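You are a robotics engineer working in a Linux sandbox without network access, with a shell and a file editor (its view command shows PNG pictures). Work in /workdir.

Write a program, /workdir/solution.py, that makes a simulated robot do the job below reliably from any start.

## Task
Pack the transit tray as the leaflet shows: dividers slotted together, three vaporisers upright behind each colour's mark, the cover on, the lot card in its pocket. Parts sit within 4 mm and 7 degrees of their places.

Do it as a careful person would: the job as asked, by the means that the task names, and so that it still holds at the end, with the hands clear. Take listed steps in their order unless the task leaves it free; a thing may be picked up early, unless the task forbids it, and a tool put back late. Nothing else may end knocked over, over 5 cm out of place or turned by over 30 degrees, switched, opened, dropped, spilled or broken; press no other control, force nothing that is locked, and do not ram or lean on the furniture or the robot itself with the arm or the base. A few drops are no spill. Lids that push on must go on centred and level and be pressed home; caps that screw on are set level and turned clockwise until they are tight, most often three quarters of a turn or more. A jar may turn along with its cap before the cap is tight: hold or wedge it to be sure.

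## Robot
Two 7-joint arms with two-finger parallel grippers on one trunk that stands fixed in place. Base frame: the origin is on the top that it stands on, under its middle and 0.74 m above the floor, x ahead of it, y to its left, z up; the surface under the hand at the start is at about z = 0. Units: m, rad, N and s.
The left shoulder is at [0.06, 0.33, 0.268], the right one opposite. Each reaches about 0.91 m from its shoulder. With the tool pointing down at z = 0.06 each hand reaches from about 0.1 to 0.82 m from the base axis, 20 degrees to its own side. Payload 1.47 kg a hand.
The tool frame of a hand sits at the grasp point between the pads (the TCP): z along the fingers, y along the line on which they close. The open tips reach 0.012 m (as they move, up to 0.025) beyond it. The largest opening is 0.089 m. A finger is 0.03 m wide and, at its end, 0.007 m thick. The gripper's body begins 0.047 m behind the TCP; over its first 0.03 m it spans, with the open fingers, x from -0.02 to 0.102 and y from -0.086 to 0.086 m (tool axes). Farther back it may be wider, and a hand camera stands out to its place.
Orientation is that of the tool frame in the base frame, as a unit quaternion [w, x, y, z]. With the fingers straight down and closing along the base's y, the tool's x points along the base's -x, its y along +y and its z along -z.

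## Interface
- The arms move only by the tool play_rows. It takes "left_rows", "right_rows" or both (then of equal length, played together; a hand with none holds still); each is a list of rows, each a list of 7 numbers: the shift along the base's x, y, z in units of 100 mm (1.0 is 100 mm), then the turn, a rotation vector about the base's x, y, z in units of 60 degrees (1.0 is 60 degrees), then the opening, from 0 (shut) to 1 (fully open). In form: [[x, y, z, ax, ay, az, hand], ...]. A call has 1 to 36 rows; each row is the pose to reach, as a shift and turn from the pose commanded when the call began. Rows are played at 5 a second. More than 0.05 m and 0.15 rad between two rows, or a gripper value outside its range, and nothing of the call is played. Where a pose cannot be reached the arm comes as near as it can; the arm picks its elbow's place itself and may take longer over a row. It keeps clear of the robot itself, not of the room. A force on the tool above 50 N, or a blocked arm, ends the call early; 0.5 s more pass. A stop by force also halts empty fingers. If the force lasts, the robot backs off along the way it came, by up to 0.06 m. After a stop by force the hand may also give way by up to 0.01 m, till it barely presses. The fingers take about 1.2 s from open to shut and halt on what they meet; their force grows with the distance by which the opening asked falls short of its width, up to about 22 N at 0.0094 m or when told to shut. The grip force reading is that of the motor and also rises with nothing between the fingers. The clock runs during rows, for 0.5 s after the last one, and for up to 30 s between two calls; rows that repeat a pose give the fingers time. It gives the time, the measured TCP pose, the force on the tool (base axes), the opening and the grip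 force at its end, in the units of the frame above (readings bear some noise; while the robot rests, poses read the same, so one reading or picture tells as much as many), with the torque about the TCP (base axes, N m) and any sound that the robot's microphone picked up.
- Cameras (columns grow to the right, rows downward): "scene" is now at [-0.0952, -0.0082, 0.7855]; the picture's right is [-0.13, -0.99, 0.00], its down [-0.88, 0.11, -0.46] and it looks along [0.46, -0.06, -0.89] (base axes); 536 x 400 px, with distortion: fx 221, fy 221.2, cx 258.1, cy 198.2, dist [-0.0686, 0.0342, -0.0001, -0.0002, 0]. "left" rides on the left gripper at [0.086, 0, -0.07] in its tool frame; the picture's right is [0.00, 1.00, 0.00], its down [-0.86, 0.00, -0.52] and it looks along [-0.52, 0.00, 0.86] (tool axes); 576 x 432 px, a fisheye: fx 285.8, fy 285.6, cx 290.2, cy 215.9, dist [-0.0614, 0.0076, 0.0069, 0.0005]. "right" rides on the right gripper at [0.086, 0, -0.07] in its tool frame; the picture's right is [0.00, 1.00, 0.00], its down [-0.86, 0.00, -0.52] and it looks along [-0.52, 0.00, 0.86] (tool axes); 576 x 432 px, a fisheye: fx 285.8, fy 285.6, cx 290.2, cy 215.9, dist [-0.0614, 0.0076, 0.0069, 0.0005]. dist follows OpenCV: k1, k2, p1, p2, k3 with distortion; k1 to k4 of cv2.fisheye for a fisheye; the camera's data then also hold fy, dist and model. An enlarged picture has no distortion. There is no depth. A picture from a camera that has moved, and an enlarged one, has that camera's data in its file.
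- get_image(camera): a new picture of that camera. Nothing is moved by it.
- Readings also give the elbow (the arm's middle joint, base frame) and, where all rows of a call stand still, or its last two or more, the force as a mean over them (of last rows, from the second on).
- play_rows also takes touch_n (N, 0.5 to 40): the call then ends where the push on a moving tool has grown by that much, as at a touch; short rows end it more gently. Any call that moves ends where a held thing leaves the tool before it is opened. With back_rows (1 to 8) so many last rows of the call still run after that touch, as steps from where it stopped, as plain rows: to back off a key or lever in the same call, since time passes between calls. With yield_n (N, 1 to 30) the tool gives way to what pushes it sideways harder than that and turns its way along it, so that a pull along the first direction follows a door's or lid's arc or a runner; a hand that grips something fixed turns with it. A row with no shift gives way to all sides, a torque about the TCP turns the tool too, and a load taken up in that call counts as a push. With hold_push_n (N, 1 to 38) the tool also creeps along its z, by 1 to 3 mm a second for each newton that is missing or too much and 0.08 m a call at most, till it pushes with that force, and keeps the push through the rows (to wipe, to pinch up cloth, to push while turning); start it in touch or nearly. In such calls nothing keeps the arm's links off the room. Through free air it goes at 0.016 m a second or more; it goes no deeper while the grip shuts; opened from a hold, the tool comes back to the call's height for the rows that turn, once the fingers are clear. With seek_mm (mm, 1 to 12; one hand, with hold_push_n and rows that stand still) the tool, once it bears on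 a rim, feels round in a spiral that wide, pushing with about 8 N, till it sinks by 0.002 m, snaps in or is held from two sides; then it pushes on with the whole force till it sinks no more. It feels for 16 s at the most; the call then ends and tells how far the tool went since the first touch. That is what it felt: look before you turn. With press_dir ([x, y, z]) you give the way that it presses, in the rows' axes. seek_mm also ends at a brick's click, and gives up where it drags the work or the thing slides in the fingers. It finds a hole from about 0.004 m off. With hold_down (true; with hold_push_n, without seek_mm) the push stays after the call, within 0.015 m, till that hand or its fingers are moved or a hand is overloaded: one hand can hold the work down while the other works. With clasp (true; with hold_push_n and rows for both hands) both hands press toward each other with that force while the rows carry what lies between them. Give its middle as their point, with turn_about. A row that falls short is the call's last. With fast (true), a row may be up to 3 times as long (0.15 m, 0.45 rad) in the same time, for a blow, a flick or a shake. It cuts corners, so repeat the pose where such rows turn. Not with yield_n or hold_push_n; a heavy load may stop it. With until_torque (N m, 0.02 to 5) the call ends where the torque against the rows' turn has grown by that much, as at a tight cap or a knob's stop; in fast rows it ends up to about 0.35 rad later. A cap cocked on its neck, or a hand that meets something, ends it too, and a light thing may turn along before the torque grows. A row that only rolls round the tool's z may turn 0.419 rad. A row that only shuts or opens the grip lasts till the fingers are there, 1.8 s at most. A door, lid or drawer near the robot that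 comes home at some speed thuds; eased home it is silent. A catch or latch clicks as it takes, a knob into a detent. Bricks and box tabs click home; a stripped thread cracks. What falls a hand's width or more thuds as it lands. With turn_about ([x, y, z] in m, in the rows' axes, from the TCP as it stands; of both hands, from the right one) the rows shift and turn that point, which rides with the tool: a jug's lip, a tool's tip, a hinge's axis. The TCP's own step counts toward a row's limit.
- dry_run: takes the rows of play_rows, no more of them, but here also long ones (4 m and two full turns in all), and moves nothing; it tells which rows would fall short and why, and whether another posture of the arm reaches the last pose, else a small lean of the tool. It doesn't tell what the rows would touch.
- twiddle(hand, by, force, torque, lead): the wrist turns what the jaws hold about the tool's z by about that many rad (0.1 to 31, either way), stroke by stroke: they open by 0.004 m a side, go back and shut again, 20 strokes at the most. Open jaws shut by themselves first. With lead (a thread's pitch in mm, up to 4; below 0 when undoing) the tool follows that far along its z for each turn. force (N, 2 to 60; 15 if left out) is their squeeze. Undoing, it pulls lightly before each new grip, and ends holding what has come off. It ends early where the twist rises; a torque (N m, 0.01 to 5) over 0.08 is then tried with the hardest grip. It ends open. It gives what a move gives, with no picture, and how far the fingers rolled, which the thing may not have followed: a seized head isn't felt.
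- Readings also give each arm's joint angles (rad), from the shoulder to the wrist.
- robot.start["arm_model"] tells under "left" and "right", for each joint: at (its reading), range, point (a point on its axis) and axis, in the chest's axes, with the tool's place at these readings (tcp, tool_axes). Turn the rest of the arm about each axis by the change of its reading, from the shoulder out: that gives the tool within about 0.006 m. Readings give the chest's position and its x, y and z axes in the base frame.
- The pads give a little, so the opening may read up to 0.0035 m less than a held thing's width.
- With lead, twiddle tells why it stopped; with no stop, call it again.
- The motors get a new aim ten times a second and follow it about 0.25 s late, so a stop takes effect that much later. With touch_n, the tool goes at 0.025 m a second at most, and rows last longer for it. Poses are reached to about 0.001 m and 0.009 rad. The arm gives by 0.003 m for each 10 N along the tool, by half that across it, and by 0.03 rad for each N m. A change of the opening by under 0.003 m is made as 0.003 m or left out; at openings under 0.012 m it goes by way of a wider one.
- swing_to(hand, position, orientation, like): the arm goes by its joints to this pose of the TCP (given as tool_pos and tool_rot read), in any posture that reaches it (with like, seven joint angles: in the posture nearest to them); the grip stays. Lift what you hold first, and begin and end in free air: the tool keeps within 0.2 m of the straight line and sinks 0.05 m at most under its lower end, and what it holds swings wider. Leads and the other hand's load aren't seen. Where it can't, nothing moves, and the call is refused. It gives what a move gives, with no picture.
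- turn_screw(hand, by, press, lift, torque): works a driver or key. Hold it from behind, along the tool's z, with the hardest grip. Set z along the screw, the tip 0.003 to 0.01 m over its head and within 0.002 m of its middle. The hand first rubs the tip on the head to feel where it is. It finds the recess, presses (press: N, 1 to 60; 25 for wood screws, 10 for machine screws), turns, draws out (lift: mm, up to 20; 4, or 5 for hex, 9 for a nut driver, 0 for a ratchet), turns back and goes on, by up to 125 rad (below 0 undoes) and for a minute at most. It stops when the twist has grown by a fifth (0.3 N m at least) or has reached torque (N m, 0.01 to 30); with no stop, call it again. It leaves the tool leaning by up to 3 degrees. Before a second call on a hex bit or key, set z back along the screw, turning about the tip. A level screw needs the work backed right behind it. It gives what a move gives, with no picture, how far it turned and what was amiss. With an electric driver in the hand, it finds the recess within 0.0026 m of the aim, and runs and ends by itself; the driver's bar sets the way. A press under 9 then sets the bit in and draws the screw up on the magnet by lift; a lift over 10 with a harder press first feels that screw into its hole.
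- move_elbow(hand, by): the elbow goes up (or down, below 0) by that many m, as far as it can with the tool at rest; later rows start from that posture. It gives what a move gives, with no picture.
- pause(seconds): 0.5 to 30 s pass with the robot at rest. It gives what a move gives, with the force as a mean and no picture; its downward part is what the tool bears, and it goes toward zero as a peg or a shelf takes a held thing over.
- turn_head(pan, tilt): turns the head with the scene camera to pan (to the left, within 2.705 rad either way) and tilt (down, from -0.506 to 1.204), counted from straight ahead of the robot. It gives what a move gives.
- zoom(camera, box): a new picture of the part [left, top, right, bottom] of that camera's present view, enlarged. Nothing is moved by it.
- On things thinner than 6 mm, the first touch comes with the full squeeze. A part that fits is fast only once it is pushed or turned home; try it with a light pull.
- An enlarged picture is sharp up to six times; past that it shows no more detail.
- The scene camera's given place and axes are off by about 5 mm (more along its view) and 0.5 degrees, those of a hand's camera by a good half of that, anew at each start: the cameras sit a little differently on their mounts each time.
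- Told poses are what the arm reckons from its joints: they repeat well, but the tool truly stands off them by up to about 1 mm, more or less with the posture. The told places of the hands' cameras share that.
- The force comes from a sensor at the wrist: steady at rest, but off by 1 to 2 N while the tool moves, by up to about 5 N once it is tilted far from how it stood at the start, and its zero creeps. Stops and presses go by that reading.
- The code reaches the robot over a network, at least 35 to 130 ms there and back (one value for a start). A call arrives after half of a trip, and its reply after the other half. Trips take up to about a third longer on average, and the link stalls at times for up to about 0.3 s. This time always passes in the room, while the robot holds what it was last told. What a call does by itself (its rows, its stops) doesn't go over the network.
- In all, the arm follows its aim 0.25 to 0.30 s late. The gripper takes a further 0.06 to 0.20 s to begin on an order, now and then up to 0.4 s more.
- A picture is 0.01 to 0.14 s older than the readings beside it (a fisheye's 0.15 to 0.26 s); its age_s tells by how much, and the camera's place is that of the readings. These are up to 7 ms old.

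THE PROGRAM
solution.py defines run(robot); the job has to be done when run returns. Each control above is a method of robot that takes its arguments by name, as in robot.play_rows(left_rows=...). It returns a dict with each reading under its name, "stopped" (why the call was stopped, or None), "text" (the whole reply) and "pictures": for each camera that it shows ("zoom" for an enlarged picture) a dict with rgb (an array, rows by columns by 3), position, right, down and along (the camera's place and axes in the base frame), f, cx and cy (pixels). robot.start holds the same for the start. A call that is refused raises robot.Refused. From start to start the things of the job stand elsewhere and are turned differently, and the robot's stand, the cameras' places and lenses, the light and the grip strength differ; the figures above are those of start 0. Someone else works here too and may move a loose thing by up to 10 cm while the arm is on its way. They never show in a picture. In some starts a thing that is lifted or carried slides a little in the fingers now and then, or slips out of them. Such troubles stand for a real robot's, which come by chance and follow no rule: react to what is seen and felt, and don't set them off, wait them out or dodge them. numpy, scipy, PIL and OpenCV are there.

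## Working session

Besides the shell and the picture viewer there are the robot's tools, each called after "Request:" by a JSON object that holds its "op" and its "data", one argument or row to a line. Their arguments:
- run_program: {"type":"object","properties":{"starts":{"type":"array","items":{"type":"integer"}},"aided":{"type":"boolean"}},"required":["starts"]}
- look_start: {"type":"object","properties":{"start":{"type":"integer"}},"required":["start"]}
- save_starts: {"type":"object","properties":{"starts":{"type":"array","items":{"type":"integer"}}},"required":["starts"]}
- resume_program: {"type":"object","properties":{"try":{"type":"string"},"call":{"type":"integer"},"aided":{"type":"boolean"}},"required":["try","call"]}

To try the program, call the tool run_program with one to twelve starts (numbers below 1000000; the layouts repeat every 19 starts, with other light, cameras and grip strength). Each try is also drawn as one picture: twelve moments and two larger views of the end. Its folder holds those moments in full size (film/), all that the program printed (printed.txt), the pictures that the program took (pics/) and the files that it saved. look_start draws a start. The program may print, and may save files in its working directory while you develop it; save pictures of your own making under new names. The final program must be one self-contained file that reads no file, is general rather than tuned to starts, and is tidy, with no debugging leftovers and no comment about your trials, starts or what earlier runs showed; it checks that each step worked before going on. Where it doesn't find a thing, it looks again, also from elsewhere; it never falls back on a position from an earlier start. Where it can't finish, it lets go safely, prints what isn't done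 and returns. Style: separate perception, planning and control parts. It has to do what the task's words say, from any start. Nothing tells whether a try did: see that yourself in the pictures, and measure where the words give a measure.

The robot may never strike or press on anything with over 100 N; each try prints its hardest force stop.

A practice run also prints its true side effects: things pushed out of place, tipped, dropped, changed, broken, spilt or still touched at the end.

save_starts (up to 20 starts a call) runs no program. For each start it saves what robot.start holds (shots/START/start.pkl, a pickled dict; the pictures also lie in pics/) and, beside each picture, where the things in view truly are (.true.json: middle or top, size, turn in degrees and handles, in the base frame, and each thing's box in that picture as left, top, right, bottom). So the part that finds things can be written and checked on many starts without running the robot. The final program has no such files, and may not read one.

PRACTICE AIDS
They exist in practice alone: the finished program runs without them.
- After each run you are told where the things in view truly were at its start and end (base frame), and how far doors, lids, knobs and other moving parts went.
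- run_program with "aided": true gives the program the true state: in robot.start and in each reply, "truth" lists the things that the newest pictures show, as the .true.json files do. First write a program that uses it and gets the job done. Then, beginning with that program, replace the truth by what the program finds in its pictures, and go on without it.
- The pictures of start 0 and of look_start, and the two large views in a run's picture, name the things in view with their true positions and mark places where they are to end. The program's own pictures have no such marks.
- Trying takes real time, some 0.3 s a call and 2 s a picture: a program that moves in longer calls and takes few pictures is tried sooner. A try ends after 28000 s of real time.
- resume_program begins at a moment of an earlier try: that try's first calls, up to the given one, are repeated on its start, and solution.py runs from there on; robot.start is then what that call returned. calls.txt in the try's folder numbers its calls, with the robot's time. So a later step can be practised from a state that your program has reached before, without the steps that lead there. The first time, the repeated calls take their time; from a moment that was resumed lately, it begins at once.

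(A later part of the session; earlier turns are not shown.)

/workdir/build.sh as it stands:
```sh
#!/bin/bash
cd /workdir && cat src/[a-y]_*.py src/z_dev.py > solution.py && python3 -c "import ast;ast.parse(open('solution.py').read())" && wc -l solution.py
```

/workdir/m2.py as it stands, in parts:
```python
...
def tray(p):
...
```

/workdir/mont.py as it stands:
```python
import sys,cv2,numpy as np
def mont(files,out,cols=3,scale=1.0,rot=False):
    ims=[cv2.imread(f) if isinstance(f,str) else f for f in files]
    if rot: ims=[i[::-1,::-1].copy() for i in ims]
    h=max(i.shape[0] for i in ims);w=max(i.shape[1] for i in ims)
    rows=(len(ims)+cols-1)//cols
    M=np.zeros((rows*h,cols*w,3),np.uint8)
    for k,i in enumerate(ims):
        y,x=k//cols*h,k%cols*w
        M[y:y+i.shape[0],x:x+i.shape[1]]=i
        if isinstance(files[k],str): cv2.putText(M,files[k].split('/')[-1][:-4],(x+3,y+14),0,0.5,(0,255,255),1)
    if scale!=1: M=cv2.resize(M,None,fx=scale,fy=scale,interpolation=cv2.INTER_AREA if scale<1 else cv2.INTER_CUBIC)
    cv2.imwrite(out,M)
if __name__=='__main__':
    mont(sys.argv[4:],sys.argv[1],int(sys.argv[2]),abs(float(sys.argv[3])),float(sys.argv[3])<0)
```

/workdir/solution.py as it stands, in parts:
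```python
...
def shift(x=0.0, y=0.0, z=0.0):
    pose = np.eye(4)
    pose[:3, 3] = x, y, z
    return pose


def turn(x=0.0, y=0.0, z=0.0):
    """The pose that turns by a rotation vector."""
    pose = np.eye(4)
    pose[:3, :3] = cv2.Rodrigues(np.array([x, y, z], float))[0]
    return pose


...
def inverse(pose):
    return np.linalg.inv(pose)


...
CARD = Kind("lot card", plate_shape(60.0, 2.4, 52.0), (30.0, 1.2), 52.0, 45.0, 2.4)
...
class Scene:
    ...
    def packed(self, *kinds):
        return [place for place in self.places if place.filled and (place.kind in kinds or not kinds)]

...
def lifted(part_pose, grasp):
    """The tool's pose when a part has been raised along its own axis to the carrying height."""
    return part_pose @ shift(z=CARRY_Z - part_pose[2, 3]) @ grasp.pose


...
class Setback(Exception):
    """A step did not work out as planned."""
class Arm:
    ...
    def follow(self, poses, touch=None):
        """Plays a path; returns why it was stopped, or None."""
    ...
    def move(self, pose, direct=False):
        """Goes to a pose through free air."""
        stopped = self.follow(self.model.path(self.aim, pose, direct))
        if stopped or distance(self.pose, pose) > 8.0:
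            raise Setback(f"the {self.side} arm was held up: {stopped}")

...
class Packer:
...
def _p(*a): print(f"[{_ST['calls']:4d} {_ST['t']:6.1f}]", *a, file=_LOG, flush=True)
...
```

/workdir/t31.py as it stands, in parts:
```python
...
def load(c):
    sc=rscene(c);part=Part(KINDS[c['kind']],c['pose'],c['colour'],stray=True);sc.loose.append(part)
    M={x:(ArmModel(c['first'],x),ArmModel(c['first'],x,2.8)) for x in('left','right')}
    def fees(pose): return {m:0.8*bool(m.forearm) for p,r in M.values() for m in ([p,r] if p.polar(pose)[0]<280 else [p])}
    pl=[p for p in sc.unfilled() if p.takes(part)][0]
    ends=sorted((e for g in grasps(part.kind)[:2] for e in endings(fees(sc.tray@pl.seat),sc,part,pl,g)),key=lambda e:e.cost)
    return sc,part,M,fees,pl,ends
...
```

```bash
cd /workdir; grep "^\[" runs/026_start14/log.txt | cut -c1-200 | grep -vE "survey|toe|slid|heel"
```

```text
[ 186  315.8] seek  long divider 4 mid [ 335.  -305.7   16.6] z [-0.7, -0.02, 0.71] from guess 2 mm 4 deg q 0.60 ('TRUE', [2.0, -1.3, 0.4], 'tilt', 44, 'vs 44')
[ 186  315.8] ===== long divider
[ 186  315.8] stray long divider 52 10.2 12.1
[ 191  353.8] route right 2.8 cost 0.8 w 2.6 grasp [ 397.2 -290.3  -90. ] tilt 0 
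[ 194  357.1] examine  long divider [ 397.1 -290.5  -90. ] moved [-0.1 -0.2 -0. ] q 0.87
[ 197  365.8] gripped 2.3 18.7 [-0.6 -0.2 -0.1]
[ 201  370.8] sight hold [-0.2  0.6 -0.  -0.   0.  -0.1] q 0.76 tray [ 0.5  1.4 -0.1] q 0.60
[ 205  377.4] sight hold [-0.  0.  0. -0.  0. -0.] q 0.76 tray [ 0.9  0.6 -0.2] q 0.71
[ 211  389.8]   lowered STOP at [ 0.2  0.4  0.4 -0.  -0.1  0. ] F [ 0.1 -0.4  0.3] T [ 3.6  8.3 -0. ] w 2.3
[ 216  402.7] pressed True -0.4 [ 0.  -0.4  0.9]
[ 219  405.5] confirm [ 0.7 -0.3 -0.1] q 0.70
[ 219  405.5] ===== long divider
[ 219  405.5] stray long divider 32 10.2 14.4
[ 225  447.9] lift left 0.0 cost 10.2 w 2.6 gape 14.9 at [ 323.5 -232.1  -88.7] z 40 tilt 10 tips [-73.9   0.   25. ] dir [ 0.  0. -1.]
[ 229  457.8] gripped 9.3 21.9 [2.1 3.2 8.9]
[ 232  463.7] exchange cost 7.1 w 2.6 tips [67.4  0.  11.3] dir [-0.9  0.  -0.4] giver [310.   76.3 296.4] [ 0.  -0.6 -0.8] taker [ 0.   0.6 -0.8]
[ 248  484.6] seek  long divider 3 mid [309.2  -2.1 312.1] z [0.0, 0.55, 0.83] from guess 4 mm 1 deg q 0.76 ('TRUE', [0.8, -0.9, 0.9], 'tilt', 34, 'vs 33')
[ 252  495.7] gripped 2.3 [ 0.4 -0.6  0.6] [-0.3  0.3  0.4]
[ 255  505.1] exchange cost 3.1 w 2.6 tips [-78.8   0.   18.9] dir [-0.7  0.   0.7] giver [310.  -24.3 402.5] [ 0.   0.6 -0.8] taker [ 0.  -0.6 -0.8]
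[ 271  527.9] seek  long divider 3 mid [309.3 -10.6 317.2] z [-0.01, -0.98, -0.2] from guess 4 mm 1 deg q 0.89 ('TRUE', [0.7, 1.6, -1.2], 'tilt', 102, 'vs 102')
[ 275  539.1] gripped 2.3 [0.7 0.4 0.7] [ 0.3 -1.   0.1]
[ 278  547.0] exchange cost 0.8 w 2.6 tips [ 0. -0. 20.] dir [ 0. -0. -1.] giver [310.    8.2 293.4] [ 0.  -0.9 -0.4] taker [ 0.   0.9 -0.4]
[ 294  564.0] seek  long divider 3 mid [308.8  13.4 357.7] z [-0.0, -0.93, 0.38] from guess 2 mm 0 deg q 0.58 ('TRUE', [1.2, -0.4, -0.7], 'tilt', 68, 'vs 68')
[ 298  575.7] gripped 2.3 [ 2.8 -1.   0.8] [-0.6  0.9  0.5]
[ 302  583.0] REFUSED swing_to it found no way there; nothing moved
[ 311  598.7] sight hold [ 0.6  0.6  0.  -0.   0.  -0.1] q 0.84 tray [ 0.6  0.1 -0.1] q 0.74
[ 315  605.3] sight hold [-0.   0.   0.  -0.  -0.  -0.1] q 0.86 tray [0.2 0.2 0.1] q 0.75
[ 321  617.4]   lowered  at [-0.2  0.1 -1.6 -0.2  0.2 -0.1] F [-0.1 -0.7  2.7] T [ 4.2 12.3  8. ] w 2.3
[ 326  630.0] pressed True -0.3 [-0.4 -0.6  1.2]
[ 329  632.8] confirm [-0.2 -0.2 -0.1] q 0.74
[ 329  632.8] end; real 889 s
```

```bash
cd /workdir && cat > h8.py <<'EOF'

# practice only: lets go of chosen parts in mid-air, to have fallen parts to work on
SEED = 2; PLAN = {}
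def _plan(self):
    if not PLAN:
        rng = np.random.default_rng([SEED, int(abs(self.scene.tray[0, 3]) // 7), int(abs(self.scene.tray[1, 3]) // 15)])
        PLAN["drop"] = {int(rng.integers(0, 5)), int(rng.integers(5, 17)), int(rng.choice([17, 18, 18]))}
        PLAN["deny"] = {int(rng.choice([0, 1, 3, 4, 9, 14, 16, 17, 17, 18]))} - PLAN["drop"]; PLAN["n"] = 0; PLAN["rng"] = rng
        _p("PLAN", PLAN["drop"], PLAN["deny"])
    return PLAN
_pick = Packer.pick
def _dropping(self, place):
    route = _pick(self, place); k = len(self.scene.packed()); P = _plan(self)
    if k not in P["drop"]: return route
    P["drop"].discard(k); arm = self.load.arm; rng = P["rng"]
    path = arm.model.path(arm.aim, lifted(self.scene.tray @ route.release, route.grasp))
    n = int(len(path) * rng.uniform(0.0, 0.9))
    arm.follow(path[:max(n, 1)])
    arm.move(shift(*rng.normal(size=2) * 5, 0) @ arm.aim @ turn(*rng.normal(size=3) * 0.05), True)
    arm.opening = route.grasp.width + 25
    arm.follow([arm.aim] * 2); arm.follow([shift(z=20) @ arm.aim])
    _p("DROPPED", place, "at", (arm.aim @ inverse(route.grasp.pose))[:3, 3]); self.load = None
    raise Setback("practice drop")
Packer.pick = _dropping
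_seen = Packer.seen_in_place
def _denying(self, arm, place):
    ok = _seen(self, arm, place); k = len(self.scene.packed()); P = _plan(self)
    if k in P["deny"]:
        P["n"] += 1
        if place.kind is not CARD or P["n"] >= 3: P["deny"].discard(k)
        _p("DROP verdict denied"); return False
    return ok
Packer.seen_in_place = _denying
EOF
./build.sh; cat h8.py >> solution.py
```

```text
2435 solution.py
```

Request:
{"op": "run_program", "data": {
  "starts": [1,4,5,6,9,13,15,21],
  "aided": true
}}

```text
start 1: the program ran to its end; ended at 1534 s after 914 calls; force stops 0; side effects: none; picture: runs/027_start1/film.png
truly, at the start (base frame, m): transit tray middle [0.227, -0.054, 0.019], turned -101.0 degrees; long divider middle [0.332, -0.07, 0.027], turned -90.0 degrees; long divider middle [0.356, -0.07, 0.027], turned -90.0 degrees; short divider middle [0.38, -0.07, 0.027], turned -90.0 degrees; short divider middle [0.404, -0.07, 0.027], turned -90.0 degrees; short divider middle [0.428, -0.07, 0.027], turned -90.0 degrees; lot card middle [0.452, -0.07, 0.03], turned -90.0 degrees; pink vaporiser middle [0.403, 0.273, 0.055], turned -90.0 degrees; pink vaporiser middle [0.309, 0.175, 0.055], turned -96.0 degrees; pink vaporiser middle [0.083, 0.121, 0.055], turned -129.0 degrees; orange vaporiser middle [0.433, 0.101, 0.055], turned -61.0 degrees; orange vaporiser middle [0.202, 0.099, 0.055], turned -71.0 degrees; orange vaporiser middle [0.14, 0.168, 0.055], turned -87.0 degrees; white vaporiser middle [0.232, 0.18, 0.055], turned -94.0 degrees; white vaporiser middle [0.392, 0.027, 0.055], turned -77.0 degrees; white vaporiser middle [0.303, 0.117, 0.055], turned -96.0 degrees
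truly, at the end (base frame, m): transit tray middle [0.225, -0.054, 0.019], turned -101.0 degrees; long divider middle [0.24, -0.05, 0.027], turned -101.0 degrees; long divider middle [0.213, -0.045, 0.027], turned -101.0 degrees; short divider middle [0.227, -0.047, 0.027], turned 169.0 degrees; short divider middle [0.235, -0.006, 0.027], turned 169.0 degrees; short divider middle [0.219, -0.089, 0.027], turned 169.0 degrees; lot card middle [0.451, -0.071, 0.03], turned -91.0 degrees; pink vaporiser middle [0.266, 0.01, 0.059], turned -101.0 degrees; pink vaporiser middle [0.238, 0.015, 0.059], turned -101.0 degrees; pink vaporiser middle [0.211, 0.022, 0.059], turned -101.0 degrees; orange vaporiser middle [0.231, -0.026, 0.059], turned -101.0 degrees; orange vaporiser middle [0.259, -0.032, 0.059], turned -101.0 degrees; orange vaporiser middle [0.202, -0.021, 0.059], turned -101.0 degrees; white vaporiser middle [0.194, -0.062, 0.059], turned -101.0 degrees; white vaporiser middle [0.223, -0.069, 0.059], turned -101.0 degrees; white vaporiser middle [0.25, -0.074, 0.059], turned -101.0 degrees
long divider: practice drop
white vaporiser: practice drop
white vaporiser: it lay too close to other things to be gripped
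cover: it is not seen in its place
cover: no arm can take it to its place
cover: no arm can take it to its place
cover: no arm can take it to its place
cover: no arm can take it to its place
cover: no arm can take it to its place
cover: no arm can take it to its place
cover: no arm can take it to its place
not done: cover, lot card

start 4: the program ran to its end; ended at 1675 s after 1046 calls; force stops 0; side effects: none; picture: runs/027_start4/film.png
truly, at the start (base frame, m): transit tray middle [0.229, -0.043, 0.019], turned -93.0 degrees; long divider middle [0.327, -0.05, 0.027], turned -89.0 degrees; long divider middle [0.351, -0.049, 0.027], turned -89.0 degrees; short divider middle [0.375, -0.049, 0.027], turned -89.0 degrees; short divider middle [0.399, -0.048, 0.027], turned -89.0 degrees; short divider middle [0.423, -0.048, 0.027], turned -89.0 degrees; lot card middle [0.447, -0.048, 0.03], turned -89.0 degrees; pink vaporiser middle [0.388, 0.277, 0.055], turned 102.0 degrees; pink vaporiser middle [0.302, 0.22, 0.055], turned -90.0 degrees; pink vaporiser middle [0.118, 0.246, 0.055], turned -96.0 degrees; orange vaporiser middle [0.427, 0.09, 0.055], turned -121.0 degrees; orange vaporiser middle [0.095, 0.094, 0.055], turned -99.0 degrees; orange vaporiser middle [0.095, 0.15, 0.055], turned -96.0 degrees; white vaporiser middle [0.202, 0.226, 0.055], turned -95.0 degrees; white vaporiser middle [0.21, 0.125, 0.055], turned -85.0 degrees; white vaporiser middle [0.357, 0.115, 0.055], turned -60.0 degrees
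truly, at the end (base frame, m): transit tray middle [0.232, -0.044, 0.019], turned -94.0 degrees; long divider middle [0.246, -0.038, 0.027], turned -94.0 degrees; long divider middle [0.218, -0.037, 0.027], turned -94.0 degrees; short divider middle [0.23, -0.08, 0.027], turned 177.0 degrees; lot card middle [0.225, -0.14, 0.03], turned -3.0 degrees; pink vaporiser middle [0.265, 0.025, 0.059], turned 87.0 degrees; pink vaporiser middle [0.237, 0.026, 0.059], turned -94.0 degrees; pink vaporiser middle [0.209, 0.027, 0.059], turned -93.0 degrees; orange vaporiser middle [0.234, -0.016, 0.059], turned -94.0 degrees; orange vaporiser middle [0.262, -0.018, 0.059], turned -94.0 degrees; orange vaporiser middle [0.205, -0.015, 0.059], turned -93.0 degrees; white vaporiser middle [0.202, -0.057, 0.059], turned -93.0 degrees; white vaporiser middle [0.26, -0.061, 0.059], turned -94.0 degrees; white vaporiser middle [0.231, -0.059, 0.059], turned -93.0 degrees; teal vaporiser middle [0.199, -0.099, 0.059], turned 86.0 degrees; teal vaporiser middle [0.228, -0.101, 0.059], turned -93.0 degrees
short divider: practice drop
short divider: it is not where it was
orange vaporiser: practice drop
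cover: it is not seen in its place
cover: no arm can take it to its place
cover: it is not where it was
cover: it can't be found
lot card: it is not where it was

start 5: the program ran to its end; ended at 2174 s after 1352 calls; force stops 6, the hardest at 72 N; side effects: none; picture: runs/027_start5/film.png
truly, at the start (base frame, m): transit tray middle [0.235, -0.058, 0.019], turned -76.0 degrees; long divider middle [0.372, -0.04, 0.027], turned -116.0 degrees; long divider middle [0.394, -0.05, 0.027], turned -116.0 degrees; short divider middle [0.415, -0.061, 0.027], turned -116.0 degrees; short divider middle [0.437, -0.071, 0.027], turned -116.0 degrees; short divider middle [0.459, -0.082, 0.027], turned -116.0 degrees; lot card middle [0.48, -0.092, 0.03], turned -116.0 degrees; pink vaporiser middle [0.321, 0.292, 0.055], turned -110.0 degrees; pink vaporiser middle [0.366, 0.154, 0.055], turned -75.0 degrees; pink vaporiser middle [0.105, 0.12, 0.055], turned -92.0 degrees; orange vaporiser middle [0.443, 0.181, 0.055], turned -94.0 degrees; orange vaporiser middle [0.218, 0.093, 0.055], turned -82.0 degrees; orange vaporiser middle [0.152, 0.1, 0.055], turned -85.0 degrees; white vaporiser middle [0.308, 0.176, 0.055], turned -92.0 degrees; white vaporiser middle [0.366, 0.085, 0.055], turned -96.0 degrees; white vaporiser middle [0.473, 0.081, 0.055], turned -112.0 degrees
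truly, at the end (base frame, m): transit tray middle [0.233, -0.06, 0.019], turned -76.0 degrees; long divider middle [0.245, -0.05, 0.027], turned -76.0 degrees; long divider middle [0.218, -0.057, 0.027], turned -76.0 degrees; short divider middle [0.232, -0.053, 0.027], turned -166.0 degrees; short divider middle [0.221, -0.012, 0.027], turned -166.0 degrees; short divider middle [0.242, -0.095, 0.027], turned 14.0 degrees; lot card middle [0.48, -0.092, 0.03], turned -116.0 degrees; pink vaporiser middle [0.188, 0.001, 0.059], turned -76.0 degrees; pink vaporiser middle [0.216, 0.008, 0.059], turned -76.0 degrees; pink vaporiser middle [0.244, 0.015, 0.059], turned -76.0 degrees; orange vaporiser middle [0.443, 0.181, 0.055], turned -94.0 degrees; orange vaporiser middle [0.208, 0.133, 0.055], turned -80.0 degrees; orange vaporiser middle [0.227, -0.034, 0.059], turned -76.0 degrees; white vaporiser middle [0.308, 0.176, 0.055], turned -92.0 degrees; white vaporiser middle [0.366, 0.085, 0.055], turned -96.0 degrees; white vaporiser middle [0.473, 0.081, 0.055], turned -112.0 degrees
short divider: the right arm was held up: stopped in row 6 (right hand): the held thing left the tool; the commanded pose is now the measured one
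short divider: practice drop
pink vaporiser: practice drop
pink vaporiser: it is not seen in its place
orange vaporiser: the right arm was held up: stopped in row 3 (right hand): the force on the tool passed its limit at 57 N (the readings are from after the stop); the commanded pose is now the measured one
orange vaporiser: the left arm was held up: stopped in row 7 (left hand): the held thing left the tool; the commanded pose is now the measured one
orange vaporiser: the left arm was held up: stopped in row 3 (left hand): the force on the tool passed its limit at 69 N (the readings are from after the stop); the commanded pose is now the measured one
orange vaporiser: the left arm was held up: stopped in row 3 (left hand): the force on the tool passed its limit at 67 N (the readings are from after the stop); the commanded pose is now the measured one
orange vaporiser: the left arm was held up: stopped in row 3 (left hand): the force on the tool passed its limit at 72 N (the readings are from after the stop); the commanded pose is now the measured one
orange vaporiser: the left arm was held up: stopped in row 5 (left hand): the held thing left the tool; the commanded pose is now the measured one
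orange vaporiser: the left arm was held up: stopped in row 3 (left hand): the force on the tool passed its limit at 70 N (the readings are from after the stop); the commanded pose is now the measured one
orange vaporiser: the left arm was held up: stopped in row 3 (left hand): the force on the tool passed its limit at 65 N (the readings are from after the stop); the commanded pose is now the measured one
not done: orange vaporiser, orange vaporiser, orange vaporiser, white vaporiser, white vaporiser, white vaporiser, teal vaporiser, cover, lot card

start 6: the program ran to its end; ended at 2119 s after 1233 calls; force stops 1, the hardest at 50 N; side effects: none; picture: runs/027_start6/film.png
truly, at the start (base frame, m): transit tray middle [0.26, -0.265, 0.019], turned -92.0 degrees; long divider middle [0.356, -0.257, 0.027], turned -98.0 degrees; long divider middle [0.38, -0.26, 0.027], turned -98.0 degrees; short divider middle [0.404, -0.263, 0.027], turned -98.0 degrees; short divider middle [0.428, -0.266, 0.027], turned -98.0 degrees; short divider middle [0.451, -0.269, 0.027], turned -98.0 degrees; lot card middle [0.475, -0.273, 0.03], turned -98.0 degrees; pink vaporiser middle [0.491, 0.031, 0.055], turned -105.0 degrees; pink vaporiser middle [0.351, -0.048, 0.055], turned -92.0 degrees; pink vaporiser middle [0.157, -0.102, 0.055], turned -68.0 degrees; orange vaporiser middle [0.419, -0.016, 0.055], turned -122.0 degrees; orange vaporiser middle [0.167, -0.158, 0.055], turned -88.0 degrees; orange vaporiser middle [0.222, -0.031, 0.055], turned -86.0 degrees; white vaporiser middle [0.216, -0.12, 0.055], turned -94.0 degrees; white vaporiser middle [0.436, -0.171, 0.055], turned -80.0 degrees; white vaporiser middle [0.425, -0.082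, 0.055], turned -75.0 degrees
truly, at the end (base frame, m): transit tray middle [0.26, -0.265, 0.019], turned -92.0 degrees; long divider middle [0.275, -0.259, 0.027], turned 88.0 degrees; long divider middle [0.246, -0.258, 0.027], turned -92.0 degrees; short divider middle [0.261, -0.258, 0.027], turned -2.0 degrees; short divider middle [0.262, -0.216, 0.027], turned -2.0 degrees; short divider middle [0.259, -0.301, 0.027], turned 178.0 degrees; lot card middle [0.475, -0.273, 0.03], turned -98.0 degrees; pink vaporiser middle [0.235, -0.193, 0.059], turned -92.0 degrees; pink vaporiser middle [0.292, -0.195, 0.059], turned -92.0 degrees; pink vaporiser middle [0.263, -0.194, 0.059], turned -92.0 degrees; orange vaporiser middle [0.29, -0.237, 0.059], turned -92.0 degrees; orange vaporiser middle [0.233, -0.236, 0.059], turned -92.0 degrees; orange vaporiser middle [0.262, -0.237, 0.059], turned -92.0 degrees; white vaporiser middle [0.29, -0.279, 0.059], turned -92.0 degrees; white vaporiser middle [0.259, -0.279, 0.059], turned -92.0 degrees; white vaporiser middle [0.168, -0.332, 0.012], turned -148.0 degrees
long divider: practice drop
long divider: it is not where it was
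short divider: it is not seen in its place
pink vaporiser: the right arm was held up: stopped in row 6 (right hand): the held thing left the tool; the commanded pose is now the measured one
white vaporiser: practice drop
white vaporiser: the left arm was held up: stopped in row 5 (left hand): the force on the tool passed its limit at 50 N (the readings are from after the stop); the commanded pose is now the measured one
white vaporiser: it can't be found
white vaporiser: no arm can get at it where it lies
white vaporiser: no arm can get at it where it lies
white vaporiser: no arm can get at it where it lies
white vaporiser: no arm can get at it where it lies
white vaporiser: no arm can get at it where it lies
white vaporiser: no arm can get at it where it lies
white vaporiser: no arm can get at it where it lies
not done: white vaporiser, cover, lot card

start 9: the program ran to its end; ended at 1383 s after 810 calls; force stops 0; side effects: none; picture: runs/027_start9/film.png
truly, at the start (base frame, m): transit tray middle [0.224, -0.08, 0.019], turned -99.0 degrees; long divider middle [0.332, -0.07, 0.027], turned -90.0 degrees; long divider middle [0.356, -0.07, 0.027], turned -90.0 degrees; short divider middle [0.38, -0.07, 0.027], turned -90.0 degrees; short divider middle [0.404, -0.07, 0.027], turned -90.0 degrees; short divider middle [0.428, -0.07, 0.027], turned -90.0 degrees; lot card middle [0.452, -0.07, 0.03], turned -90.0 degrees; pink vaporiser middle [0.443, 0.252, 0.055], turned -78.0 degrees; pink vaporiser middle [0.303, 0.17, 0.055], turned -96.0 degrees; pink vaporiser middle [0.109, 0.118, 0.055], turned -82.0 degrees; orange vaporiser middle [0.454, 0.157, 0.055], turned -102.0 degrees; orange vaporiser middle [0.115, -0.017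, 0.055], turned -76.0 degrees; orange vaporiser middle [0.166, 0.141, 0.055], turned -120.0 degrees; white vaporiser middle [0.254, 0.176, 0.055], turned -85.0 degrees; white vaporiser middle [0.299, 0.079, 0.055], turned -79.0 degrees; white vaporiser middle [0.373, 0.13, 0.055], turned -110.0 degrees
truly, at the end (base frame, m): transit tray middle [0.226, -0.082, 0.019], turned -99.0 degrees; long divider middle [0.241, -0.078, 0.027], turned -99.0 degrees; long divider middle [0.213, -0.073, 0.027], turned -99.0 degrees; short divider middle [0.227, -0.075, 0.027], turned -9.0 degrees; short divider middle [0.234, -0.033, 0.027], turned -9.0 degrees; short divider middle [0.22, -0.117, 0.027], turned -9.0 degrees; lot card middle [0.211, -0.177, 0.03], turned -9.0 degrees; pink vaporiser middle [0.266, -0.017, 0.059], turned -99.0 degrees; pink vaporiser middle [0.237, -0.012, 0.059], turned -99.0 degrees; pink vaporiser middle [0.21, -0.007, 0.059], turned -99.0 degrees; orange vaporiser middle [0.231, -0.054, 0.059], turned -99.0 degrees; orange vaporiser middle [0.202, -0.049, 0.059], turned -99.0 degrees; orange vaporiser middle [0.259, -0.059, 0.059], turned -99.0 degrees; white vaporiser middle [0.195, -0.091, 0.059], turned 81.0 degrees; white vaporiser middle [0.252, -0.099, 0.059], turned -99.0 degrees; white vaporiser middle [0.223, -0.096, 0.059], turned -99.0 degrees
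short divider: practice drop
short divider: it is not where it was
teal vaporiser: practice drop
cover: practice drop

start 13: the program ran to its end; ended at 2583 s after 1470 calls; force stops 0; side effects: none; picture: runs/027_start13/film.png
truly, at the start (base frame, m): transit tray middle [0.238, -0.25, 0.019], turned -87.0 degrees; long divider middle [0.372, -0.277, 0.027], turned -79.0 degrees; long divider middle [0.396, -0.272, 0.027], turned -79.0 degrees; short divider middle [0.419, -0.268, 0.027], turned -79.0 degrees; short divider middle [0.443, -0.263, 0.027], turned -79.0 degrees; short divider middle [0.466, -0.259, 0.027], turned -79.0 degrees; lot card middle [0.49, -0.254, 0.03], turned -79.0 degrees; pink vaporiser middle [0.512, 0.019, 0.055], turned -124.0 degrees; pink vaporiser middle [0.358, -0.025, 0.055], turned -80.0 degrees; pink vaporiser middle [0.253, 0.028, 0.055], turned -108.0 degrees; orange vaporiser middle [0.459, -0.027, 0.055], turned -104.0 degrees; orange vaporiser middle [0.227, -0.108, 0.055], turned -94.0 degrees; orange vaporiser middle [0.144, -0.049, 0.055], turned -107.0 degrees; white vaporiser middle [0.312, -0.019, 0.055], turned -91.0 degrees; white vaporiser middle [0.354, -0.143, 0.055], turned -59.0 degrees; white vaporiser middle [0.43, -0.141, 0.055], turned -80.0 degrees
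truly, at the end (base frame, m): transit tray middle [0.242, -0.249, 0.019], turned -87.0 degrees; long divider middle [0.256, -0.241, 0.027], turned -87.0 degrees; long divider middle [0.227, -0.243, 0.027], turned -87.0 degrees; short divider middle [0.242, -0.242, 0.027], turned 3.0 degrees; short divider middle [0.24, -0.2, 0.027], turned 3.0 degrees; short divider middle [0.244, -0.284, 0.027], turned 3.0 degrees; lot card middle [0.346, -0.317, 0.012], turned -37.0 degrees; pink vaporiser middle [0.268, -0.176, 0.059], turned -87.0 degrees; pink vaporiser middle [0.211, -0.179, 0.059], turned -87.0 degrees; pink vaporiser middle [0.239, -0.178, 0.059], turned -87.0 degrees; orange vaporiser middle [0.212, -0.222, 0.059], turned -87.0 degrees; orange vaporiser middle [0.241, -0.222, 0.059], turned -87.0 degrees; orange vaporiser middle [0.269, -0.219, 0.059], turned -87.0 degrees; white vaporiser middle [0.214, -0.263, 0.059], turned -87.0 degrees; white vaporiser middle [0.271, -0.261, 0.059], turned -87.0 degrees; white vaporiser middle [0.242, -0.263, 0.059], turned -87.0 degrees
long divider: practice drop
long divider: the right arm was held up: None
short divider: it is not seen in its place
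orange vaporiser: practice drop
orange vaporiser: it does not sit in the fingers as it should
orange vaporiser: it lay too close to other things to be gripped
orange vaporiser: it lay too close to other things to be gripped
lot card: practice drop
lot card: it can't be found
lot card: it can't be found
lot card: no arm can take it to its place
lot card: no arm can take it to its place
lot card: no arm can take it to its place
lot card: no arm can take it to its place
lot card: no arm can take it to its place
not done: lot card

start 15: the program ran to its end; ended at 2100 s after 1238 calls; force stops 0; side effects: none; picture: runs/027_start15/film.png
truly, at the start (base frame, m): transit tray middle [0.244, -0.296, 0.019], turned -106.0 degrees; long divider middle [0.37, -0.246, 0.027], turned -75.0 degrees; long divider middle [0.393, -0.24, 0.027], turned -75.0 degrees; short divider middle [0.416, -0.234, 0.027], turned -75.0 degrees; short divider middle [0.439, -0.227, 0.027], turned -75.0 degrees; short divider middle [0.462, -0.221, 0.027], turned -75.0 degrees; lot card middle [0.485, -0.215, 0.03], turned -75.0 degrees; pink vaporiser middle [0.452, 0.043, 0.055], turned -131.0 degrees; pink vaporiser middle [0.376, -0.036, 0.055], turned -84.0 degrees; pink vaporiser middle [0.138, 0.024, 0.055], turned -127.0 degrees; orange vaporiser middle [0.479, -0.084, 0.055], turned -66.0 degrees; orange vaporiser middle [0.216, -0.117, 0.055], turned -77.0 degrees; orange vaporiser middle [0.226, -0.026, 0.055], turned -88.0 degrees; white vaporiser middle [0.281, -0.042, 0.055], turned -100.0 degrees; white vaporiser middle [0.362, -0.11, 0.055], turned -69.0 degrees; white vaporiser middle [0.414, -0.115, 0.055], turned -83.0 degrees
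truly, at the end (base frame, m): transit tray middle [0.247, -0.298, 0.019], turned -106.0 degrees; long divider middle [0.263, -0.295, 0.027], turned -106.0 degrees; long divider middle [0.236, -0.287, 0.027], turned -106.0 degrees; short divider middle [0.261, -0.25, 0.027], turned -16.0 degrees; short divider middle [0.237, -0.332, 0.027], turned -16.0 degrees; lot card middle [0.22, -0.39, 0.03], turned -16.0 degrees; pink vaporiser middle [0.295, -0.237, 0.059], turned -107.0 degrees; pink vaporiser middle [0.267, -0.229, 0.059], turned -107.0 degrees; pink vaporiser middle [0.239, -0.221, 0.059], turned -106.0 degrees; orange vaporiser middle [0.282, -0.279, 0.059], turned -106.0 degrees; orange vaporiser middle [0.255, -0.27, 0.059], turned -106.0 degrees; orange vaporiser middle [0.227, -0.262, 0.059], turned -107.0 degrees; white vaporiser middle [0.215, -0.304, 0.059], turned -107.0 degrees; white vaporiser middle [0.243, -0.312, 0.059], turned -106.0 degrees; white vaporiser middle [0.271, -0.319, 0.059], turned -107.0 degrees; teal vaporiser middle [0.259, -0.361, 0.059], turned -106.0 degrees
short divider: practice drop
pink vaporiser: practice drop
teal vaporiser: it lay too close to other things to be gripped
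cover: it is not seen in its place
cover: it is not where it was
cover: it can't be found
lot card: practice drop

start 21: the program ran to its end; ended at 1888 s after 1085 calls; force stops 0; side effects: none; picture: runs/027_start21/film.png
truly, at the start (base frame, m): transit tray middle [0.243, -0.058, 0.019], turned -78.0 degrees; long divider middle [0.37, -0.095, 0.027], turned -109.0 degrees; long divider middle [0.393, -0.102, 0.027], turned -109.0 degrees; short divider middle [0.416, -0.11, 0.027], turned -109.0 degrees; short divider middle [0.439, -0.118, 0.027], turned -109.0 degrees; short divider middle [0.461, -0.126, 0.027], turned -109.0 degrees; lot card middle [0.484, -0.133, 0.03], turned -109.0 degrees; pink vaporiser middle [0.502, 0.172, 0.055], turned -84.0 degrees; pink vaporiser middle [0.354, 0.162, 0.055], turned -52.0 degrees; pink vaporiser middle [0.192, 0.151, 0.055], turned 12.0 degrees; orange vaporiser middle [0.481, 0.11, 0.055], turned -71.0 degrees; orange vaporiser middle [0.13, 0.062, 0.055], turned -111.0 degrees; orange vaporiser middle [0.133, 0.169, 0.055], turned -101.0 degrees; white vaporiser middle [0.255, 0.17, 0.055], turned -100.0 degrees; white vaporiser middle [0.472, -0.008, 0.055], turned -53.0 degrees; white vaporiser middle [0.298, 0.168, 0.055], turned -87.0 degrees
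truly, at the end (base frame, m): transit tray middle [0.242, -0.061, 0.019], turned -77.0 degrees; long divider middle [0.255, -0.051, 0.027], turned -77.0 degrees; long divider middle [0.227, -0.057, 0.027], turned -77.0 degrees; short divider middle [0.241, -0.054, 0.027], turned -167.0 degrees; short divider middle [0.25, -0.096, 0.027], turned -167.0 degrees; short divider middle [0.231, -0.013, 0.027], turned -167.0 degrees; lot card middle [0.263, -0.155, 0.03], turned -167.0 degrees; pink vaporiser middle [0.255, 0.014, 0.059], turned -77.0 degrees; pink vaporiser middle [0.228, 0.008, 0.059], turned -77.0 degrees; pink vaporiser middle [0.199, 0.002, 0.059], turned -77.0 degrees; orange vaporiser middle [0.265, -0.027, 0.059], turned -77.0 degrees; orange vaporiser middle [0.236, -0.033, 0.059], turned -77.0 degrees; orange vaporiser middle [0.21, -0.04, 0.059], turned -77.0 degrees; white vaporiser middle [0.219, -0.081, 0.059], turned -77.0 degrees; white vaporiser middle [0.246, -0.075, 0.059], turned -78.0 degrees; white vaporiser middle [0.274, -0.068, 0.059], turned -77.0 degrees
long divider: it is not seen in its place
short divider: practice drop
short divider: the left arm was held up: stopped in row 6 (left hand): the held thing left the tool; the commanded pose is now the measured one
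white vaporiser: the left arm was held up: stopped in row 5 (left hand): the held thing left the tool; the commanded pose is now the measured one
white vaporiser: practice drop
lot card: practice drop
lot card: it is not where it was
```

```bash
cd /workdir; grep "^\[" runs/027_start5/log.txt | awk '/===== orange/{c++} c>=2' | cut -c1-190 | head -42
```

```text
[ 858 1421.9] ===== orange vaporiser
[ 863 1430.8] route left 0.0 cost 0.0 w 10.6 grasp [219.2  85.4 -84.2] tilt 0 
[ 866 1433.7] examine orange vaporiser [218.1  86.  -81.1] moved [-1.1  0.6  3.1] q 0.92
[ 869 1439.5] gripped 10.8 27.8 [-0.8  0.2 -1. ]
[ 870 1441.4] STOP play_rows stopped in row 7 (left hand): the held thing left the tool; the commanded pose is now the measured one
[ 870 1441.4] SOUND ['heard: thud']
[ 870 1441.4] SETBACK the left arm was held up: stopped in row 7 (left hand): the held thing left the tool; the commanded pose is now the measured one
[ 898 1472.7] survey 8 tray [232.  -53.3 -75.6] l(480,-93) c(302,-310) o(444,180) o(219,85) w(474,80) w(368,85) w(309,175) t(297,91)
[ 923 1520.5] seek orange vaporiser 4 mid [226.4 -35.1  59.7] z [0.0, 0.0, 1.0] from guess 3 mm 1 deg q 0.14 ('TRUE', [0.6, 1.1, -0.7], 'tilt', 0, 'vs 0')
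[ 923 1520.5] ===== orange vaporiser
[ 928 1528.9] route left 0.0 cost 0.0 w 10.6 grasp [219.2  85.  -84.2] tilt 0 
[ 931 1531.8] examine orange vaporiser [218.9  84.3 -80.7] moved [-0.3 -0.7  3.6] q 0.94
[ 934 1537.6] gripped 10.8 28.0 [-0.7 -0.1 -1. ]
[ 938 1543.4] sight hold [-0.8 -0.3  0.1 -0.1 -0.  -0.1] q 0.85 tray [ 1.3 -1.1 -0. ] q 0.77
[ 940 1546.5]   lowered STOP at [ -0.5   0.4 109.8  -0.1   0.   -0. ] F [-0.2 -0.9 -0.7] T [11.9  2.1 -2. ] w 10.8
[ 941 1547.7] STOP play_rows stopped in row 3 (left hand): the force on the tool passed its limit at 69 N (the readings are from after the stop); the commanded pose is now the measured one
[ 941 1547.7] SETBACK the left arm was held up: stopped in row 3 (left hand): the force on the tool passed its limit at 69 N (the readings are from after the stop); the commanded pose is now
[ 976 1595.1] survey 8 tray [231.2 -54.9 -75.6] l(480,-93) c(302,-312) o(443,180) o(217,95) w(474,80) w(367,84) w(308,175) t(297,90)
[1001 1642.8] seek orange vaporiser 4 mid [226.5 -34.9  59.2] z [0.0, 0.0, 1.0] from guess 1 mm 0 deg q 0.13 ('TRUE', [0.5, 0.9, -0.2], 'tilt', 0, 'vs 0')
[1001 1642.8] ===== orange vaporiser
[1006 1652.3] route left 0.0 cost 0.0 w 10.6 grasp [217.1  95.4 -72.2] tilt 0 
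[1009 1655.2] examine orange vaporiser [216.5  95.5 -80. ] moved [-0.6  0.1 -7.8] q 0.92
[1012 1661.3] gripped 10.8 28.1 [-0.9 -0.3 -0.9]
[1016 1666.9] sight hold [ 0.1 -0.  -0.  -0.  -0.   0. ] q 0.79 tray [ 0.2 -0.2  0.1] q 0.73
[1018 1670.1]   lowered STOP at [  0.6   0.1 110.3   0.    0.1  -0.2] F [-0.3 -0.8 -0.1] T [12.1 -1.1 -3. ] w 10.8
[1019 1671.3] STOP play_rows stopped in row 3 (left hand): the force on the tool passed its limit at 67 N (the readings are from after the stop); the commanded pose is now the measured one
[1019 1671.3] SETBACK the left arm was held up: stopped in row 3 (left hand): the force on the tool passed its limit at 67 N (the readings are from after the stop); the commanded pose is now
[1054 1715.7] survey 8 tray [231.1 -55.2 -75.6] l(480,-93) c(302,-312) o(443,180) o(215,103) w(474,80) w(368,83) w(308,175) t(297,90)
[1079 1765.3] seek orange vaporiser 4 mid [226.8 -34.8  59.6] z [-0.0, -0.0, 1.0] from guess 2 mm 0 deg q 0.19 ('TRUE', [0.2, 0.8, -0.6], 'tilt', 0, 'vs 0')
[1079 1765.3] ===== orange vaporiser
[1084 1774.0] route left 0.0 cost 0.0 w 10.6 grasp [215.4 103.3 -84.2] tilt 0 
[1087 1776.9] examine orange vaporiser [215.1 103.5 -79.9] moved [-0.3  0.2  4.3] q 0.95
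[1090 1782.7] gripped 10.8 28.3 [-0.9 -0.4 -0.8]
[1094 1787.7] sight hold [-0.5  0.2  0.1  0.1 -0.   0.1] q 0.79 tray [-0.1  0.  -0. ] q 0.73
[1096 1790.8]   lowered STOP at [  0.5   0.4 109.6   0.3  -0.1  -0.1] F [-0.1 -1.   0. ] T [15.1  2.3 -2. ] w 10.8
[1097 1792.0] STOP play_rows stopped in row 3 (left hand): the force on the tool passed its limit at 72 N (the readings are from after the stop); the commanded pose is now the measured one
[1097 1792.0] SETBACK the left arm was held up: stopped in row 3 (left hand): the force on the tool passed its limit at 72 N (the readings are from after the stop); the commanded pose is now
[1132 1836.2] survey 8 tray [231.1 -55.  -75.6] l(480,-93) c(302,-312) o(443,180) o(214,112) w(474,80) w(368,83) w(308,175) t(297,90)
[1157 1885.4] seek orange vaporiser 4 mid [226.8 -35.   59.2] z [-0.0, 0.0, 1.0] from guess 2 mm 0 deg q 0.13 ('TRUE', [0.2, 1.0, -0.2], 'tilt', 0, 'vs 0')
[1157 1885.4] ===== orange vaporiser
[1162 1893.7] route left 0.0 cost 0.0 w 10.6 grasp [213.8 112.5 -84.2] tilt 0 
[1165 1896.5] examine orange vaporiser [213.3 112.9 -80. ] moved [-0.4  0.4  4.2] q 0.95
```

```bash
cd /workdir && grep "^\[" runs/027_start5/log.txt | grep -n "" | awk -F'[][]' '{split($2,a," "); if (a[1]>560 && a[1]<860) print}' | cut -d: -f2- | cut -c1-170 | grep -vE "route|gripped|examine|sight"; ls runs/027_start5 | grep -E "o09[23]" | head; python3 mont.py v/m.jpg 4 0.8 runs/027_start5/o0923_seek*
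```

```text
[ 565  935.0]   lowered  at [ 0.   0.6  0.3 -0.1  0.   0.1] F [ 1.2 -1.   5. ] T [-11.7  -5.3   2. ] w 10.8
[ 569  939.0] confirm [ 0.1  0.5 -0. ] q 0.96
[ 569  939.0] ===== pink vaporiser
[ 569  939.0] stray pink vaporiser 0 inf 37.5
[ 569  939.0] stray teal vaporiser 34 3.6 inf
[ 574  952.5] lift right 0.0 cost 3.6 w 38.0 gape 38.0 at [286.3 240.8  78.5] z 29 tilt 0 tips [ 0.   7.8 76. ] dir [0. 1. 0.]
[ 581  967.8] exchange cost 0.5 w 10.6 tips [ 0. -0. 99.] dir [ 0. -0. -1.] giver [310.  -22.8 319.1] [ 0.   0.7 -0.7] taker [ 0.  -0.7 -0.7]
[ 593  981.0] seek teal vaporiser 2 mid [310.  -26.3 293.6] z [-0.0, 0.71, 0.7] from guess 2 mm 0 deg q 0.83
[ 609 1012.4]   lowered STOP at [ 0.1  0.1  0.8 -0.  -0.2  0.2] F [-1.  -0.7 -0.2] T [10.1 -8.8 -3. ] w 10.8
[ 613 1015.8] confirm [-0.4 -0.1  0.1] q 0.95
[ 613 1015.8] ===== pink vaporiser
[ 613 1015.8] stray pink vaporiser 0 inf 38.0
[ 630 1055.0]   lowered STOP at [ 0.3  0.7  0.6  0.2 -0.1 -0.1] F [-0.7 -0.7  0.1] T [11.1 -4.9 -3. ] w 10.8
[ 634 1058.7] confirm [-0.5  0.5 -0.3] q 0.96
[ 634 1058.7] ===== pink vaporiser
[ 634 1058.7] stray pink vaporiser 4 14.9 38.0
[ 651 1097.6]   lowered  at [ 0.6  0.4  0.2 -0.2 -0.   0.1] F [-1.8 -1.2  3.7] T [10.5  8.7 -3. ] w 10.8
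[ 655 1102.0] confirm [0.2 0.2 0.1] q 0.91
[ 655 1102.0] DROP verdict denied
[ 655 1102.0] SETBACK it is not seen in its place
[ 683 1135.2] survey 8 tray [231.3 -54.8 -75.7] l(480,-93) c(302,-312) o(443,180) o(218,91) w(368,83) w(475,80) w(308,175) t(297,90)
[ 707 1180.8] seek pink vaporiser 4 mid [223.9 137.5  18.3] z [-0.52, 0.85, 0.0] from guess 1 mm 4 deg q 0.81 ('TRUE', [0.1, -0.5, 0.7], 'tilt', 90, 'vs 90')
[ 733 1221.2] seek orange vaporiser 4 mid [226.4 -35.2  59.4] z [0.0, 0.0, 1.0] from guess 2 mm 1 deg q 0.17 ('TRUE', [0.6, 1.2, -0.4], 'tilt', 0, 'vs 0')
[ 733 1221.2] ===== pink vaporiser
[ 733 1221.2] stray pink vaporiser 20 6.0 inf
[ 738 1231.2] lift left 0.0 cost 6.0 w 24.0 gape 24.0 at [205.5 151.2 121.6] z 45 tilt 18 tips [-2.9  0.  76. ] dir [1. 0. 0.]
[ 745 1246.5] exchange cost 0.5 w 10.6 tips [ 0. -0. 99.] dir [ 0. -0. -1.] giver [310.   26.6 322.9] [ 0.  -0.7 -0.7] taker [ 0.   0.7 -0.7]
[ 761 1265.3] seek pink vaporiser 3 mid [310.   24.7 287.9] z [-0.0, -0.71, 0.7] from guess 3 mm 1 deg q 0.86 ('TRUE', [-0.0, 0.3, 0.1], 'tilt', 45, 'vs 45')
[ 777 1299.3]   lowered STOP at [ 0.5 -0.4  0.7 -0.1 -0.3 -0.1] F [ 0.3 -0.4  0.6] T [-0.8 -7.   1. ] w 10.8
[ 781 1302.7] confirm [ 0.3 -0.2 -0.3] q 0.95
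[ 781 1302.7] ===== orange vaporiser
[ 798 1325.3]   lowered STOP at [  0.9  -0.2 109.9  -0.    0.   -0. ] F [0.4 0.3 1. ] T [-6.   4.6 -0. ] w 10.8
[ 799 1326.5] STOP play_rows stopped in row 3 (right hand): the force on the tool passed its limit at 57 N (the readings are from after the stop); the commanded pose is n
[ 799 1326.5] SETBACK the right arm was held up: stopped in row 3 (right hand): the force on the tool passed its limit at 57 N (the readings are from after the stop); the
[ 834 1374.9] survey 8 tray [232.  -53.3 -75.6] l(480,-93) c(302,-312) o(443,180) o(219,85) w(474,80) w(367,83) w(308,175) t(297,90)
[ 858 1421.9] seek orange vaporiser 4 mid [226.4 -35.1  59.3] z [0.0, 0.0, 1.0] from guess 3 mm 1 deg q 0.13 ('TRUE', [0.6, 1.1, -0.3], 'tilt', 0, 'vs 0')
[ 858 1421.9] ===== orange vaporiser
o0923_seek160.jpg
o0923_seek161.jpg
o0923_seek162.jpg
o0923_seek163.jpg
o0931_examine165.jpg
o0938_sight166.jpg
```

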